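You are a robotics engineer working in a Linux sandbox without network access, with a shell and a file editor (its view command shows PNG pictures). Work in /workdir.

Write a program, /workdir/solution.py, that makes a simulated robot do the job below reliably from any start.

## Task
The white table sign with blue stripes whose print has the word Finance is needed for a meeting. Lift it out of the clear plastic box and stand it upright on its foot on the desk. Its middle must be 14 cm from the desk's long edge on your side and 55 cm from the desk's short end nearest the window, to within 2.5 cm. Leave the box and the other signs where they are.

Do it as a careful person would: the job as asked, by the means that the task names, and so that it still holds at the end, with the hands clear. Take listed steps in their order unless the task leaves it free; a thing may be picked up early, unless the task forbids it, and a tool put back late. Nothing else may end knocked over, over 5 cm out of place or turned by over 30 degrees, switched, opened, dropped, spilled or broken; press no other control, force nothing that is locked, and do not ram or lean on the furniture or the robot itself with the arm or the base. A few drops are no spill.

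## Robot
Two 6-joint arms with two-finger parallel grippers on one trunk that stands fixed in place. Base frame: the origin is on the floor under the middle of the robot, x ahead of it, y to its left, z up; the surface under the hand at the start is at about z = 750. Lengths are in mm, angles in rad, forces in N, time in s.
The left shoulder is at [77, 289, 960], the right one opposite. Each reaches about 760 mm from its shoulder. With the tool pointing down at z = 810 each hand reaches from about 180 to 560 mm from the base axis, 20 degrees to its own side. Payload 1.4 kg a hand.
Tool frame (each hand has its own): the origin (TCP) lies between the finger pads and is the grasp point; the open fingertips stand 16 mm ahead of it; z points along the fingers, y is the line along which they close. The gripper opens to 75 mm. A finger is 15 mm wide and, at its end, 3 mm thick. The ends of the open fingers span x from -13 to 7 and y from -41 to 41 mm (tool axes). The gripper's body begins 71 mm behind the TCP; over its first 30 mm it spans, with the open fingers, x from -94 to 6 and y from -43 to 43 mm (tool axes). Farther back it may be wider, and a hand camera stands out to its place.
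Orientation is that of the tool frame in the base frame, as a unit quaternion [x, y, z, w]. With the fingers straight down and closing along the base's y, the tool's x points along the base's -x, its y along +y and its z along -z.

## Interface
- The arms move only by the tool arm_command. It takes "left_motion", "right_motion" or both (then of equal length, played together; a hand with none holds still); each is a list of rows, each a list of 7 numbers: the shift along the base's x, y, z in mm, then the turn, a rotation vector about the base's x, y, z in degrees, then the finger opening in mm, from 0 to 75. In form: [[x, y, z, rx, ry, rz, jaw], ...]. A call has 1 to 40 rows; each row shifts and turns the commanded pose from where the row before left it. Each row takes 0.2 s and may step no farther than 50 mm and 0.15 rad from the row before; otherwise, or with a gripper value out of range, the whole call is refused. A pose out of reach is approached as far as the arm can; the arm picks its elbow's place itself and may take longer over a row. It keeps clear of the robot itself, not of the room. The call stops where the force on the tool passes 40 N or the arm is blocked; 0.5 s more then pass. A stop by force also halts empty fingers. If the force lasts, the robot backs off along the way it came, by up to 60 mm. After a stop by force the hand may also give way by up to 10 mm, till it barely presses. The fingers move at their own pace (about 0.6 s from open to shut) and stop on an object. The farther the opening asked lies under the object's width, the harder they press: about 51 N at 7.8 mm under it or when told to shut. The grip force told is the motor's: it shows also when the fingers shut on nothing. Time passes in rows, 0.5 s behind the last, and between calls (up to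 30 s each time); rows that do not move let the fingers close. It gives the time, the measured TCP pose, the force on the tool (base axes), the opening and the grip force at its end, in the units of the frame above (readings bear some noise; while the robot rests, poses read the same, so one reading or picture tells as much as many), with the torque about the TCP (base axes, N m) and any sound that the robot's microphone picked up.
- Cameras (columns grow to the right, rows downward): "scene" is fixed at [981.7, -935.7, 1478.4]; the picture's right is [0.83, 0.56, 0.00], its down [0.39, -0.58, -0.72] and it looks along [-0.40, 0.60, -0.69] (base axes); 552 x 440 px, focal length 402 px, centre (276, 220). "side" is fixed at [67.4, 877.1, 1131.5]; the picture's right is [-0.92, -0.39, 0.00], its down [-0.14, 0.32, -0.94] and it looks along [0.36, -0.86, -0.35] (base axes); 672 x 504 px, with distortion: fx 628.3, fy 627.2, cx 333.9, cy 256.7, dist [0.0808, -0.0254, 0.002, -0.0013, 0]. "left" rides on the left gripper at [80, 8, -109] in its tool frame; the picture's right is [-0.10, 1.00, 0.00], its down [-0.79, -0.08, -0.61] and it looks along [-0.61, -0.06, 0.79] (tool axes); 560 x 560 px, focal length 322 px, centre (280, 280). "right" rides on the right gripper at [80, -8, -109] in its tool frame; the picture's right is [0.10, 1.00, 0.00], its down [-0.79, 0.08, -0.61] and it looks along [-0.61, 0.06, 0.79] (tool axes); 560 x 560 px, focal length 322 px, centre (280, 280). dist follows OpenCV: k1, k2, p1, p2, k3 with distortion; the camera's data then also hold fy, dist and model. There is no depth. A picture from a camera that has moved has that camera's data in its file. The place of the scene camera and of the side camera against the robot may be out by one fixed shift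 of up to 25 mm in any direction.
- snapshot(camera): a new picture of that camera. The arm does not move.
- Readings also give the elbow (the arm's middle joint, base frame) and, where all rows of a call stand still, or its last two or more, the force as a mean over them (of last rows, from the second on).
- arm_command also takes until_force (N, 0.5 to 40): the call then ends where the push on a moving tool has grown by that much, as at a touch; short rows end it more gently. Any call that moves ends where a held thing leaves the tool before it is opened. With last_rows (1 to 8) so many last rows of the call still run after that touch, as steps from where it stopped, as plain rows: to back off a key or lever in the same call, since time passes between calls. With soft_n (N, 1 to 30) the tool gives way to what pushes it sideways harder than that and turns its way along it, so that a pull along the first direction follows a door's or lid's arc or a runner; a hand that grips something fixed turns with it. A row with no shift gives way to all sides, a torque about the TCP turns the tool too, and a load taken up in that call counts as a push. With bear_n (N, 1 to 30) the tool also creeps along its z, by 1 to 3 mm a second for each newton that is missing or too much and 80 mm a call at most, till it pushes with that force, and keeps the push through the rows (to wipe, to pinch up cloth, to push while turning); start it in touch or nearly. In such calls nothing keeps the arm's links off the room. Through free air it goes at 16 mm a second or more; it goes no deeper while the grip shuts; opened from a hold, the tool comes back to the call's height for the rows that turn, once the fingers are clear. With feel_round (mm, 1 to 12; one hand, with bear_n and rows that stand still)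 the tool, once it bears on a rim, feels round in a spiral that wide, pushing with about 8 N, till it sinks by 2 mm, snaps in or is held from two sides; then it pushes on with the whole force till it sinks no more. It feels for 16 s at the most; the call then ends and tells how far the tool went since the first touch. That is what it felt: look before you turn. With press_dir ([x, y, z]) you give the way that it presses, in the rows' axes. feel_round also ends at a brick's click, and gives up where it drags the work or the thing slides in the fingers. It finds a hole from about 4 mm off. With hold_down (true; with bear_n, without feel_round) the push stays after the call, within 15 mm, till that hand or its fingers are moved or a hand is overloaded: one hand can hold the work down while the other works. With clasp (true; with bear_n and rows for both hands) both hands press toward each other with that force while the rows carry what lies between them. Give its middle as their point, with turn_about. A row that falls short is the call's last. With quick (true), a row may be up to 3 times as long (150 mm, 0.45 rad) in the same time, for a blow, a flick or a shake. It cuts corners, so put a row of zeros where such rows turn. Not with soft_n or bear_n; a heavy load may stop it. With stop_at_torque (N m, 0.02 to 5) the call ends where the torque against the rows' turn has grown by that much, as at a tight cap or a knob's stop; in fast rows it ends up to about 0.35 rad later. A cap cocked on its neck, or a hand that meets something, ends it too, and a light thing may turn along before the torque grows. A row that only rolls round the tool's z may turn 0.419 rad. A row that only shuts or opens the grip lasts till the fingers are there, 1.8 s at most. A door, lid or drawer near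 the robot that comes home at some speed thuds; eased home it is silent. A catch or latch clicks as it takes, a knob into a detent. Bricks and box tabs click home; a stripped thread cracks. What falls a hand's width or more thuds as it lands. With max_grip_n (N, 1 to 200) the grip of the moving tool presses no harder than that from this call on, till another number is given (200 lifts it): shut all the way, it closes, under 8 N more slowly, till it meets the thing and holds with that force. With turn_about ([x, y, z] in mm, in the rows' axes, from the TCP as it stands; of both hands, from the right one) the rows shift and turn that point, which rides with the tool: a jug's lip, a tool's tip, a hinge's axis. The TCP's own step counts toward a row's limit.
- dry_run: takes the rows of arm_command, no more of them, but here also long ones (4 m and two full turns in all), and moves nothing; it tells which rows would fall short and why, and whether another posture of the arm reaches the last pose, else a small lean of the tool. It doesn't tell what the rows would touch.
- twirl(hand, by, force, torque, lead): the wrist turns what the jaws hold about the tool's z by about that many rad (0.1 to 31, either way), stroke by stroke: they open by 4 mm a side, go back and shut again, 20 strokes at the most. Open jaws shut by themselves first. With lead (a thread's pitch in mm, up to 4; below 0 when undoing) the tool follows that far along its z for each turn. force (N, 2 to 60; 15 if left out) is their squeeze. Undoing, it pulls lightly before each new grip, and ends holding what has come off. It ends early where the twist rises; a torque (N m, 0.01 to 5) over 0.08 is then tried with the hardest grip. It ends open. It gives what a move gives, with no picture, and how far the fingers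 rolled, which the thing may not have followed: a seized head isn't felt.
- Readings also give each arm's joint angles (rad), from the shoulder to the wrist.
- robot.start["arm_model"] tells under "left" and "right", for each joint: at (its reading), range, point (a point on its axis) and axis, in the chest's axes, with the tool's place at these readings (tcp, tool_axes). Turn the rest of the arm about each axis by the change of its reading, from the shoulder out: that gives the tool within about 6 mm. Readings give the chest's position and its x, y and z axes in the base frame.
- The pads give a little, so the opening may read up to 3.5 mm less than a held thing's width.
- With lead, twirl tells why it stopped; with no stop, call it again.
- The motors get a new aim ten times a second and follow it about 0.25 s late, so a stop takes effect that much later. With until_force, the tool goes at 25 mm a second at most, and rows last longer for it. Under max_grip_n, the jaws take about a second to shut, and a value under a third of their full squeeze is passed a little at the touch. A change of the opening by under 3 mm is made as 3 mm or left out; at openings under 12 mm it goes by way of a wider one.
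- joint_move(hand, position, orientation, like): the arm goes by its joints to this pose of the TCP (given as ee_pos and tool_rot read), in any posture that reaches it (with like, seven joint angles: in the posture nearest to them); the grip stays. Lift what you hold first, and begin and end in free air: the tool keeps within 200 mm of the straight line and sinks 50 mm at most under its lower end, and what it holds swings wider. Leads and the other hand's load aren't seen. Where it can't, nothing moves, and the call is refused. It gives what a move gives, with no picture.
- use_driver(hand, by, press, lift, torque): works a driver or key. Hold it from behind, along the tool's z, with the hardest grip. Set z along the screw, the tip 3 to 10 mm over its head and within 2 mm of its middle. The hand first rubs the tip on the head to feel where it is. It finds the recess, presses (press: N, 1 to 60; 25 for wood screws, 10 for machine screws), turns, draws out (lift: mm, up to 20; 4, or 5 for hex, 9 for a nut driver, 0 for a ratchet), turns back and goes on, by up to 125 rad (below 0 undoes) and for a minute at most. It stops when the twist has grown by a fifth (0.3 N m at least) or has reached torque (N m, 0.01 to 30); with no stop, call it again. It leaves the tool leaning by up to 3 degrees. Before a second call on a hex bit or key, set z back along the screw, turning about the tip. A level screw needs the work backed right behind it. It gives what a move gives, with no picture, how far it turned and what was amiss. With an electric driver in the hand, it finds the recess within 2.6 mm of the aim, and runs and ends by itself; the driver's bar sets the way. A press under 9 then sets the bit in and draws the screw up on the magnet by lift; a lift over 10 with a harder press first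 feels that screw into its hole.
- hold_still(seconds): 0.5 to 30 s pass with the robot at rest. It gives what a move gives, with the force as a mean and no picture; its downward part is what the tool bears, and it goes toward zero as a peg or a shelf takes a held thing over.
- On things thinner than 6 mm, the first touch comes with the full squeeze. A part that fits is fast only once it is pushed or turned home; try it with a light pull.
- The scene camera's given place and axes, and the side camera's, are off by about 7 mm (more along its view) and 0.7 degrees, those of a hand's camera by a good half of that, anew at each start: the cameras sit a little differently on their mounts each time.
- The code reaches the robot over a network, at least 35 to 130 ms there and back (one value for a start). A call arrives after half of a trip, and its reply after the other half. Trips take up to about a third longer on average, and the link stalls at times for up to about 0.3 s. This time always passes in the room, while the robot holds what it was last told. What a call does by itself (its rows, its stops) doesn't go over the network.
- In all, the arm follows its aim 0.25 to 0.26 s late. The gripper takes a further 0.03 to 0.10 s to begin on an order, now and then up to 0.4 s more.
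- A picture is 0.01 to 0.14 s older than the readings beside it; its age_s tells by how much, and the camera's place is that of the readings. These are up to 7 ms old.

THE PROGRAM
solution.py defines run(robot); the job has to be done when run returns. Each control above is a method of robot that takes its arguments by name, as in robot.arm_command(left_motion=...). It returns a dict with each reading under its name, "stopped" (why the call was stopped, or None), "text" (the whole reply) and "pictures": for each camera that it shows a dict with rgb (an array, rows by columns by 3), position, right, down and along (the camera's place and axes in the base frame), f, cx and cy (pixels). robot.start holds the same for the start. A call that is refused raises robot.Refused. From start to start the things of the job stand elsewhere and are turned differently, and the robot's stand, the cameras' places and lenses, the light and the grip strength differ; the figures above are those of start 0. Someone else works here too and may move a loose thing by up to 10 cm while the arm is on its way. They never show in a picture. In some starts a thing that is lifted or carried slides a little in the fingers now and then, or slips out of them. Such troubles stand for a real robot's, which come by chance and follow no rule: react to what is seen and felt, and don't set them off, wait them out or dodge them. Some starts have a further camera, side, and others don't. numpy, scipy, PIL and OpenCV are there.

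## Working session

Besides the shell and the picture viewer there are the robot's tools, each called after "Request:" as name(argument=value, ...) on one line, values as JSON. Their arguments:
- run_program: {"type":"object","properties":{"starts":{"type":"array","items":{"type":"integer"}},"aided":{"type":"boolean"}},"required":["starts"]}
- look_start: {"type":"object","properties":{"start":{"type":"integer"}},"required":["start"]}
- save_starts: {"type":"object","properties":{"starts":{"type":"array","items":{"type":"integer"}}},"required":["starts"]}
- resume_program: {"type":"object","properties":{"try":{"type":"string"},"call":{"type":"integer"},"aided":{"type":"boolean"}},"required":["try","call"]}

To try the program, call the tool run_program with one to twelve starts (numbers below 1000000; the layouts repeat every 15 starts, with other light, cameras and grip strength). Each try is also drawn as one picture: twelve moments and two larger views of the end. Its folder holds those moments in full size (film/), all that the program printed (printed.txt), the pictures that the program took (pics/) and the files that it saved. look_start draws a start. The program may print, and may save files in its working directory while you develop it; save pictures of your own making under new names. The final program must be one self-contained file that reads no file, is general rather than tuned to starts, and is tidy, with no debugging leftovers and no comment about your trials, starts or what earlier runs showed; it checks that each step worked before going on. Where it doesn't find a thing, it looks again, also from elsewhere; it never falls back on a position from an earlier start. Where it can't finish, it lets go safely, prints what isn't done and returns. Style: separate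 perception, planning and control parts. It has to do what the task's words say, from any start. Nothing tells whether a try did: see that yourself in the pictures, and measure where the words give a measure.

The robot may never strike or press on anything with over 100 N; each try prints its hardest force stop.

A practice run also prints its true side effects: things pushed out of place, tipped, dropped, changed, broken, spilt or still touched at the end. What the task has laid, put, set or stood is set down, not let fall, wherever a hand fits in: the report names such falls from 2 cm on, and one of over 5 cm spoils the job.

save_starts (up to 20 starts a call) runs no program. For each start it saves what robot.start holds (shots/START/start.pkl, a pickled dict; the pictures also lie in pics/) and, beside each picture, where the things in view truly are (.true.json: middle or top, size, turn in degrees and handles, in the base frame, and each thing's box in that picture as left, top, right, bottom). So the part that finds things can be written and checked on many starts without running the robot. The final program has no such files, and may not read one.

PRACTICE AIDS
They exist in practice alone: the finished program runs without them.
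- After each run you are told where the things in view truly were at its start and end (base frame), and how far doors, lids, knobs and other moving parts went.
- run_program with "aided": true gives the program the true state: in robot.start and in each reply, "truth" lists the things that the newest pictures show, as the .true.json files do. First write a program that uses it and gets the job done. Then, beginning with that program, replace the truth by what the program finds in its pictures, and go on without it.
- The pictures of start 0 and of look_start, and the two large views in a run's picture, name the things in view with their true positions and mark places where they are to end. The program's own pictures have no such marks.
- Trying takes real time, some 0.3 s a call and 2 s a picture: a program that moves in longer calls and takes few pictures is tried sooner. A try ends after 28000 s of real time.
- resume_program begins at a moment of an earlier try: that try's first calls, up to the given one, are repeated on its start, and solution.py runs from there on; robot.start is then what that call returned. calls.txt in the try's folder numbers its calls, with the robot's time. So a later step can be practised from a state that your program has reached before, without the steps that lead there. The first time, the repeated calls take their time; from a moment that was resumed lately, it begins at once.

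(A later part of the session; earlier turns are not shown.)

Request:
run_program(starts=[5003,5014,5029,5041,5058,5067,5072,5086,5099,5105,5116,5127])

```text
start 5003: the program ran to its end; ended at 98 s after 65 calls; force stops 0; side effects: none; picture: runs/030_start5003/film.png
truly, at the start (base frame, mm): table sign middle [570.0, 236.0, 808.0], turned 0.0 degrees; right desk top [540.0, -130.0, 750.0], turned -90.0 degrees; left latch of the clear box middle [567.0, 446.0, 860.0], turned to 158.0 degrees (shut 0.0, open 158.0); right latch of the clear box middle [571.0, 30.0, 860.0], turned to 158.0 degrees (shut 0.0, open 158.0); table sign middle [446.0, -405.0, 804.0], turned 174.0 degrees; table sign middle [650.0, 650.0, 804.0], turned -76.0 degrees; clear storage box middle [569.0, 238.0, 822.0], turned -89.0 degrees
truly, at the end (base frame, mm): table sign middle [388.0, -207.0, 804.0], turned -51.0 degrees; right desk top [540.0, -130.0, 750.0], turned -90.0 degrees; clear storage box middle [569.0, 238.0, 822.0], turned -89.0 degrees; left latch of the clear box middle [567.0, 446.0, 860.0], turned to 158.0 degrees (shut 0.0, open 158.0); right latch of the clear box middle [571.0, 30.0, 860.0], turned to 158.0 degrees (shut 0.0, open 158.0); table sign middle [446.0, -405.0, 804.0], turned 174.0 degrees
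truly, parts that move: left latch of the clear box turns from 0 (shut) to 158 (open) degrees: 158 at the start, 158 to 158 on the way, 158 at the end; right latch of the clear box turns from 0 (shut) to 158 (open) degrees: 158 at the start, 158 to 158 on the way, 158 at the end
Done: the sign stands 3 mm from its place.

start 5014: the program ran to its end; ended at 104 s after 66 calls; force stops 0; side effects: none; picture: runs/030_start5014/film.png
truly, at the start (base frame, mm): table sign middle [620.0, 242.0, 808.0], turned 0.0 degrees; right desk top [590.0, -180.0, 750.0], turned -90.0 degrees; right latch of the clear box middle [621.0, 36.0, 860.0], turned to 158.0 degrees (shut 0.0, open 158.0); left latch of the clear box middle [617.0, 452.0, 860.0], turned to 158.0 degrees (shut 0.0, open 158.0); table sign middle [496.0, -399.0, 804.0], turned 174.0 degrees
truly, at the end (base frame, mm): table sign middle [440.0, -250.0, 804.0], turned -42.0 degrees; right desk top [590.0, -180.0, 750.0], turned -90.0 degrees; clear storage box middle [618.0, 244.0, 822.0], turned -89.0 degrees; left latch of the clear box middle [616.0, 452.0, 860.0], turned to 158.0 degrees (shut 0.0, open 158.0); right latch of the clear box middle [620.0, 36.0, 860.0], turned to 158.0 degrees (shut 0.0, open 158.0); table sign middle [496.0, -399.0, 804.0], turned 174.0 degrees
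truly, parts that move: right latch of the clear box turns from 0 (shut) to 158 (open) degrees: 158 at the start, 158 to 158 on the way, 158 at the end; left latch of the clear box turns from 0 (shut) to 158 (open) degrees: 158 at the start, 158 to 158 on the way, 158 at the end
Done: the sign stands 4 mm from its place.

start 5029: the program ran to its end; ended at 106 s after 64 calls; force stops 0; side effects: none; picture: runs/030_start5029/film.png
truly, at the start (base frame, mm): table sign middle [620.0, 242.0, 808.0], turned 0.0 degrees; right desk top [590.0, -180.0, 750.0], turned -90.0 degrees; left latch of the clear box middle [617.0, 452.0, 860.0], turned to 158.0 degrees (shut 0.0, open 158.0); right latch of the clear box middle [621.0, 36.0, 860.0], turned to 158.0 degrees (shut 0.0, open 158.0)
truly, at the end (base frame, mm): table sign middle [432.0, -253.0, 804.0], turned -48.0 degrees; right desk top [590.0, -180.0, 750.0], turned -90.0 degrees; clear storage box middle [619.0, 244.0, 822.0], turned -89.0 degrees; left latch of the clear box middle [617.0, 452.0, 860.0], turned to 158.0 degrees (shut 0.0, open 158.0); right latch of the clear box middle [621.0, 36.0, 860.0], turned to 158.0 degrees (shut 0.0, open 158.0); table sign middle [496.0, -399.0, 804.0], turned 174.0 degrees
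truly, parts that move: left latch of the clear box turns from 0 (shut) to 158 (open) degrees: 158 at the start, 158 to 158 on the way, 158 at the end; right latch of the clear box turns from 0 (shut) to 158 (open) degrees: 158 at the start, 158 to 158 on the way, 158 at the end
Done: the sign stands 9 mm from its place.

start 5041: the program ran to its end; ended at 103 s after 62 calls; force stops 0; side effects: none; picture: runs/030_start5041/film.png
truly, at the start (base frame, mm): table sign middle [520.0, 238.0, 808.0], turned 0.0 degrees; right desk top [490.0, -130.0, 750.0], turned -90.0 degrees; left latch of the clear box middle [517.0, 448.0, 860.0], turned to 158.0 degrees (shut 0.0, open 158.0); right latch of the clear box middle [521.0, 32.0, 860.0], turned to 158.0 degrees (shut 0.0, open 158.0); table sign middle [600.0, 650.0, 804.0], turned -76.0 degrees; table sign middle [396.0, -403.0, 804.0], turned 174.0 degrees; clear storage box middle [519.0, 240.0, 822.0], turned -89.0 degrees; table sign middle [711.0, -211.0, 804.0], turned -67.0 degrees
truly, at the end (base frame, mm): table sign middle [340.0, -205.0, 804.0], turned -53.0 degrees; right desk top [490.0, -130.0, 750.0], turned -90.0 degrees; clear storage box middle [519.0, 240.0, 822.0], turned -89.0 degrees; left latch of the clear box middle [517.0, 448.0, 860.0], turned to 158.0 degrees (shut 0.0, open 158.0); right latch of the clear box middle [521.0, 32.0, 860.0], turned to 158.0 degrees (shut 0.0, open 158.0); table sign middle [396.0, -403.0, 804.0], turned 174.0 degrees
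truly, parts that move: left latch of the clear box turns from 0 (shut) to 158 (open) degrees: 158 at the start, 158 to 158 on the way, 158 at the end; right latch of the clear box turns from 0 (shut) to 158 (open) degrees: 158 at the start, 158 to 158 on the way, 158 at the end; right cable flap turns from 0 (shut) to 100 (open) degrees: -0 at the start, -0 to -0 on the way, -0 at the end
Done: the sign stands 2 mm from its place.

start 5058: the program ran to its end; ended at 102 s after 62 calls; force stops 0; side effects: none; picture: runs/030_start5058/film.png
truly, at the start (base frame, mm): table sign middle [520.0, 326.0, 808.0], turned 0.0 degrees; right desk top [490.0, -80.0, 750.0], turned -90.0 degrees; left latch of the clear box middle [517.0, 536.0, 860.0], turned to 158.0 degrees (shut 0.0, open 158.0); table sign middle [396.0, -315.0, 804.0], turned 174.0 degrees; right latch of the clear box middle [521.0, 120.0, 860.0], turned to 158.0 degrees (shut 0.0, open 158.0); clear storage box middle [519.0, 328.0, 822.0], turned -89.0 degrees; table sign middle [600.0, 700.0, 804.0], turned -76.0 degrees; table sign middle [711.0, -123.0, 804.0], turned -67.0 degrees
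truly, at the end (base frame, mm): table sign middle [338.0, -151.0, 804.0], turned -41.0 degrees; right desk top [490.0, -80.0, 750.0], turned -90.0 degrees; right latch of the clear box middle [521.0, 120.0, 860.0], turned to 158.0 degrees (shut 0.0, open 158.0); clear storage box middle [519.0, 328.0, 822.0], turned -89.0 degrees; table sign middle [396.0, -315.0, 804.0], turned 174.0 degrees; left latch of the clear box middle [517.0, 536.0, 860.0], turned to 158.0 degrees (shut 0.0, open 158.0)
truly, parts that move: left latch of the clear box turns from 0 (shut) to 158 (open) degrees: 158 at the start, 158 to 158 on the way, 158 at the end; right latch of the clear box turns from 0 (shut) to 158 (open) degrees: 158 at the start, 158 to 158 on the way, 158 at the end
Done: the sign stands 3 mm from its place.

start 5067: the program ran to its end; ended at 98 s after 63 calls; force stops 0; side effects: none; picture: runs/030_start5067/film.png
truly, at the start (base frame, mm): table sign middle [570.0, 183.0, 808.0], turned 0.0 degrees; right desk top [540.0, -80.0, 750.0], turned -90.0 degrees; right latch of the clear box middle [571.0, -23.0, 860.0], turned to 158.0 degrees (shut 0.0, open 158.0); left latch of the clear box middle [567.0, 393.0, 860.0], turned to 158.0 degrees (shut 0.0, open 158.0); table sign middle [446.0, -458.0, 804.0], turned 174.0 degrees; clear storage box middle [569.0, 185.0, 822.0], turned -89.0 degrees; table sign middle [761.0, -267.0, 804.0], turned -67.0 degrees
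truly, at the end (base frame, mm): table sign middle [393.0, -157.0, 804.0], turned -45.0 degrees; right desk top [540.0, -80.0, 750.0], turned -90.0 degrees; clear storage box middle [569.0, 185.0, 822.0], turned -89.0 degrees; left latch of the clear box middle [567.0, 393.0, 860.0], turned to 158.0 degrees (shut 0.0, open 158.0); table sign middle [446.0, -458.0, 804.0], turned 174.0 degrees; right latch of the clear box middle [571.0, -23.0, 860.0], turned to 158.0 degrees (shut 0.0, open 158.0)
truly, parts that move: right latch of the clear box turns from 0 (shut) to 158 (open) degrees: 158 at the start, 158 to 158 on the way, 158 at the end; left latch of the clear box turns from 0 (shut) to 158 (open) degrees: 158 at the start, 158 to 158 on the way, 158 at the end; right cable flap turns from 0 (shut) to 100 (open) degrees: -0 at the start, -0 to -0 on the way, -0 at the end
Done: the sign stands 3 mm from its place.

start 5072: the program ran to its end; ended at 97 s after 61 calls; force stops 0; side effects: none; picture: runs/030_start5072/film.png
truly, at the start (base frame, mm): table sign middle [473.0, 219.0, 808.0], turned 0.0 degrees; right desk top [540.0, -80.0, 750.0], turned -90.0 degrees; right latch of the clear box middle [474.0, 13.0, 860.0], turned to 158.0 degrees (shut 0.0, open 158.0); left latch of the clear box middle [470.0, 429.0, 860.0], turned to 158.0 degrees (shut 0.0, open 158.0); table sign middle [349.0, -421.0, 804.0], turned 174.0 degrees; clear storage box middle [472.0, 221.0, 822.0], turned -89.0 degrees; table sign middle [664.0, -230.0, 804.0], turned -67.0 degrees
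truly, at the end (base frame, mm): table sign middle [394.0, -152.0, 804.0], turned -49.0 degrees; right desk top [540.0, -80.0, 750.0], turned -90.0 degrees; clear storage box middle [472.0, 221.0, 822.0], turned -89.0 degrees; left latch of the clear box middle [470.0, 429.0, 860.0], turned to 158.0 degrees (shut 0.0, open 158.0); table sign middle [349.0, -421.0, 804.0], turned 174.0 degrees; right latch of the clear box middle [474.0, 13.0, 860.0], turned to 158.0 degrees (shut 0.0, open 158.0)
truly, parts that move: right latch of the clear box turns from 0 (shut) to 158 (open) degrees: 158 at the start, 158 to 158 on the way, 158 at the end; left latch of the clear box turns from 0 (shut) to 158 (open) degrees: 158 at the start, 158 to 158 on the way, 158 at the end
Done: the sign stands 5 mm from its place.

start 5086: the program ran to its end; ended at 101 s after 64 calls; force stops 0; side effects: none; picture: runs/030_start5086/film.png
truly, at the start (base frame, mm): table sign middle [520.0, 238.0, 808.0], turned 0.0 degrees; right desk top [490.0, -130.0, 750.0], turned -90.0 degrees; left latch of the clear box middle [517.0, 448.0, 860.0], turned to 158.0 degrees (shut 0.0, open 158.0); right latch of the clear box middle [521.0, 32.0, 860.0], turned to 158.0 degrees (shut 0.0, open 158.0); table sign middle [600.0, 650.0, 804.0], turned -76.0 degrees; clear storage box middle [519.0, 240.0, 822.0], turned -89.0 degrees; table sign middle [396.0, -403.0, 804.0], turned 174.0 degrees
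truly, at the end (base frame, mm): table sign middle [340.0, -201.0, 804.0], turned -52.0 degrees; right desk top [490.0, -130.0, 750.0], turned -90.0 degrees; clear storage box middle [519.0, 240.0, 822.0], turned -89.0 degrees; left latch of the clear box middle [517.0, 448.0, 860.0], turned to 158.0 degrees (shut 0.0, open 158.0); right latch of the clear box middle [521.0, 32.0, 860.0], turned to 158.0 degrees (shut 0.0, open 158.0); table sign middle [396.0, -403.0, 804.0], turned 174.0 degrees
truly, parts that move: left latch of the clear box turns from 0 (shut) to 158 (open) degrees: 158 at the start, 158 to 158 on the way, 158 at the end; right latch of the clear box turns from 0 (shut) to 158 (open) degrees: 158 at the start, 158 to 158 on the way, 158 at the end
Done: the sign stands 3 mm from its place.

start 5099: the program ran to its end; ended at 103 s after 63 calls; force stops 0; side effects: none; picture: runs/030_start5099/film.png
truly, at the start (base frame, mm): table sign middle [620.0, 215.0, 808.0], turned 0.0 degrees; right desk top [590.0, -180.0, 750.0], turned -90.0 degrees; table sign middle [496.0, -426.0, 804.0], turned 174.0 degrees; left latch of the clear box middle [617.0, 425.0, 860.0], turned to 158.0 degrees (shut 0.0, open 158.0); right latch of the clear box middle [621.0, 9.0, 860.0], turned to 158.0 degrees (shut 0.0, open 158.0); table sign middle [700.0, 600.0, 804.0], turned -76.0 degrees; clear storage box middle [619.0, 217.0, 822.0], turned -89.0 degrees
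truly, at the end (base frame, mm): table sign middle [424.0, -257.0, 804.0], turned -52.0 degrees; right desk top [590.0, -180.0, 750.0], turned -90.0 degrees; clear storage box middle [619.0, 217.0, 822.0], turned -89.0 degrees; left latch of the clear box middle [617.0, 425.0, 860.0], turned to 158.0 degrees (shut 0.0, open 158.0); right latch of the clear box middle [621.0, 9.0, 860.0], turned to 158.0 degrees (shut 0.0, open 158.0); table sign middle [496.0, -426.0, 804.0], turned 174.0 degrees
truly, parts that move: left latch of the clear box turns from 0 (shut) to 158 (open) degrees: 158 at the start, 158 to 158 on the way, 158 at the end; right latch of the clear box turns from 0 (shut) to 158 (open) degrees: 158 at the start, 158 to 158 on the way, 158 at the end
Done: the sign stands 10 mm from its place.

start 5105: the program ran to its end; ended at 99 s after 64 calls; force stops 0; side effects: none; picture: runs/030_start5105/film.png
truly, at the start (base frame, mm): table sign middle [570.0, 130.0, 808.0], turned 0.0 degrees; right desk top [540.0, -130.0, 750.0], turned -90.0 degrees; left latch of the clear box middle [567.0, 340.0, 860.0], turned to 158.0 degrees (shut 0.0, open 158.0); right latch of the clear box middle [571.0, -76.0, 860.0], turned to 158.0 degrees (shut 0.0, open 158.0); table sign middle [446.0, -511.0, 804.0], turned 174.0 degrees
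truly, at the end (base frame, mm): table sign middle [392.0, -203.0, 804.0], turned -36.0 degrees; right desk top [540.0, -130.0, 750.0], turned -90.0 degrees; left latch of the clear box middle [566.0, 340.0, 860.0], turned to 158.0 degrees (shut 0.0, open 158.0); clear storage box middle [568.0, 132.0, 822.0], turned -89.0 degrees; table sign middle [446.0, -511.0, 804.0], turned 174.0 degrees; right latch of the clear box middle [570.0, -76.0, 860.0], turned to 158.0 degrees (shut 0.0, open 158.0)
truly, parts that move: left latch of the clear box turns from 0 (shut) to 158 (open) degrees: 158 at the start, 158 to 158 on the way, 158 at the end; right latch of the clear box turns from 0 (shut) to 158 (open) degrees: 158 at the start, 158 to 158 on the way, 158 at the end; right cable flap turns from 0 (shut) to 100 (open) degrees: -0 at the start, -0 to -0 on the way, -0 at the end
Done: the sign stands 1 mm from its place.

start 5116: the program ran to its end; ended at 99 s after 62 calls; force stops 0; side effects: none; picture: runs/030_start5116/film.png
truly, at the start (base frame, mm): table sign middle [520.0, 238.0, 808.0], turned 0.0 degrees; right desk top [490.0, -130.0, 750.0], turned -90.0 degrees; left latch of the clear box middle [517.0, 448.0, 860.0], turned to 158.0 degrees (shut 0.0, open 158.0); right latch of the clear box middle [521.0, 32.0, 860.0], turned to 158.0 degrees (shut 0.0, open 158.0); table sign middle [600.0, 650.0, 804.0], turned -76.0 degrees; table sign middle [396.0, -403.0, 804.0], turned 174.0 degrees; clear storage box middle [519.0, 240.0, 822.0], turned -89.0 degrees; table sign middle [711.0, -211.0, 804.0], turned -67.0 degrees
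truly, at the end (base frame, mm): table sign middle [341.0, -203.0, 804.0], turned -51.0 degrees; right desk top [490.0, -130.0, 750.0], turned -90.0 degrees; clear storage box middle [519.0, 240.0, 822.0], turned -89.0 degrees; left latch of the clear box middle [517.0, 448.0, 860.0], turned to 158.0 degrees (shut 0.0, open 158.0); right latch of the clear box middle [521.0, 32.0, 860.0], turned to 158.0 degrees (shut 0.0, open 158.0); table sign middle [396.0, -403.0, 804.0], turned 174.0 degrees
truly, parts that move: left latch of the clear box turns from 0 (shut) to 158 (open) degrees: 158 at the start, 158 to 158 on the way, 158 at the end; right latch of the clear box turns from 0 (shut) to 158 (open) degrees: 158 at the start, 158 to 158 on the way, 158 at the end; right cable flap turns from 0 (shut) to 100 (open) degrees: -0 at the start, -0 to -0 on the way, -0 at the end
Done: the sign stands 2 mm from its place.

start 5127: the program ran to its end; ended at 97 s after 64 calls; force stops 0; side effects: none; picture: runs/030_start5127/film.png
truly, at the start (base frame, mm): table sign middle [570.0, 183.0, 808.0], turned 0.0 degrees; right desk top [540.0, -80.0, 750.0], turned -90.0 degrees; right latch of the clear box middle [571.0, -23.0, 860.0], turned to 158.0 degrees (shut 0.0, open 158.0); left latch of the clear box middle [567.0, 393.0, 860.0], turned to 158.0 degrees (shut 0.0, open 158.0); clear storage box middle [569.0, 185.0, 822.0], turned -89.0 degrees; table sign middle [650.0, 700.0, 804.0], turned -76.0 degrees; table sign middle [446.0, -458.0, 804.0], turned 174.0 degrees
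truly, at the end (base frame, mm): table sign middle [393.0, -158.0, 804.0], turned -45.0 degrees; right desk top [540.0, -80.0, 750.0], turned -90.0 degrees; clear storage box middle [569.0, 185.0, 822.0], turned -89.0 degrees; left latch of the clear box middle [567.0, 393.0, 860.0], turned to 158.0 degrees (shut 0.0, open 158.0); table sign middle [446.0, -458.0, 804.0], turned 174.0 degrees; right latch of the clear box middle [571.0, -23.0, 860.0], turned to 158.0 degrees (shut 0.0, open 158.0)
truly, parts that move: right latch of the clear box turns from 0 (shut) to 158 (open) degrees: 158 at the start, 158 to 158 on the way, 158 at the end; left latch of the clear box turns from 0 (shut) to 158 (open) degrees: 158 at the start, 158 to 158 on the way, 158 at the end; right cable flap turns from 0 (shut) to 100 (open) degrees: -0 at the start, -0 to -0 on the way, -0 at the end
Done: the sign stands 4 mm from its place.
```

View /workdir/runs/030_start5099/film.png

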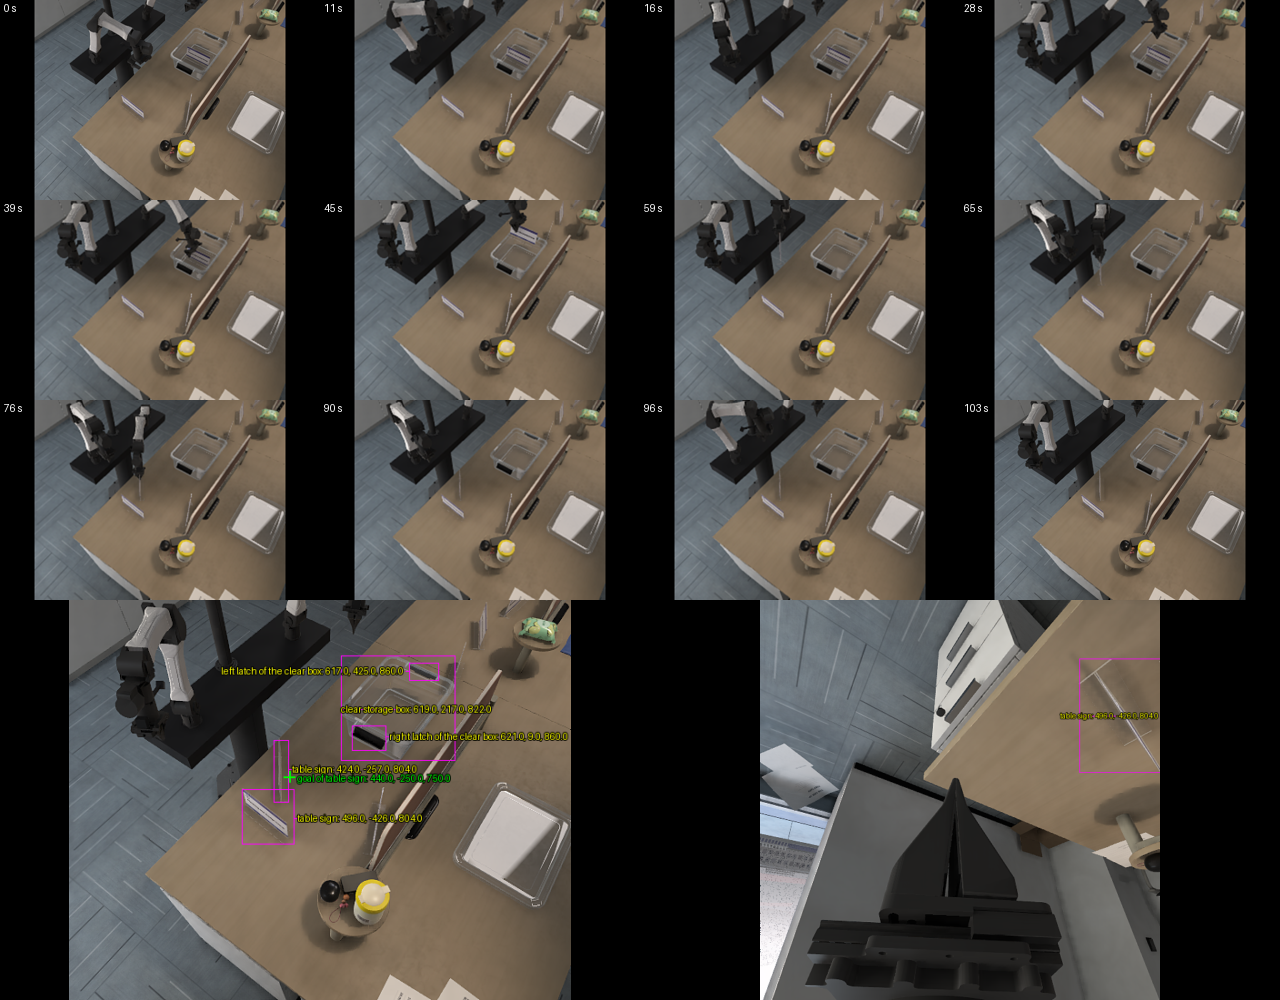

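```bash
cd /workdir && md5sum solution.py runs/028_start2010/solution.py runs/030_start5127/solution.py; grep -n "^import\|^from\|print(" solution.py; grep -c "open(" solution.py; grep -h "Setback\|Not done" runs/028_*/printed.txt runs/029_*/printed.txt runs/030_*/printed.txt; ls -d runs/028_* runs/029_* runs/030_* | sed 's/.*start//' | awk '{print $1%15}' | sort -nu | tr '\n' ' '
```

```text
1e3df47bdc2e7d6112eedcb1cc3784ad  solution.py
1e3df47bdc2e7d6112eedcb1cc3784ad  runs/028_start2010/solution.py
1e3df47bdc2e7d6112eedcb1cc3784ad  runs/030_start5127/solution.py
6:from contextlib import suppress
7:from dataclasses import dataclass
8:from itertools import product
10:import cv2
11:import numpy as np
12:from scipy.ndimage import map_coordinates
13:from scipy.optimize import least_squares
14:from scipy.spatial.transform import Rotation
400:            pose = self._by_print(view, sign.pose, *layers[1])
427:    def _by_print(self, view, pose, seen, drawn, weight, reach=45):
1352:                print(f"Done: {state}.")
1361:            print(f"Setback: {state}.")
1362:    print(f"Not done: {state}.")
0
Setback: the sign slipped out of the fingers.
0 1 2 3 4 5 6 7 8 9 10 11 12 13 14 
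```

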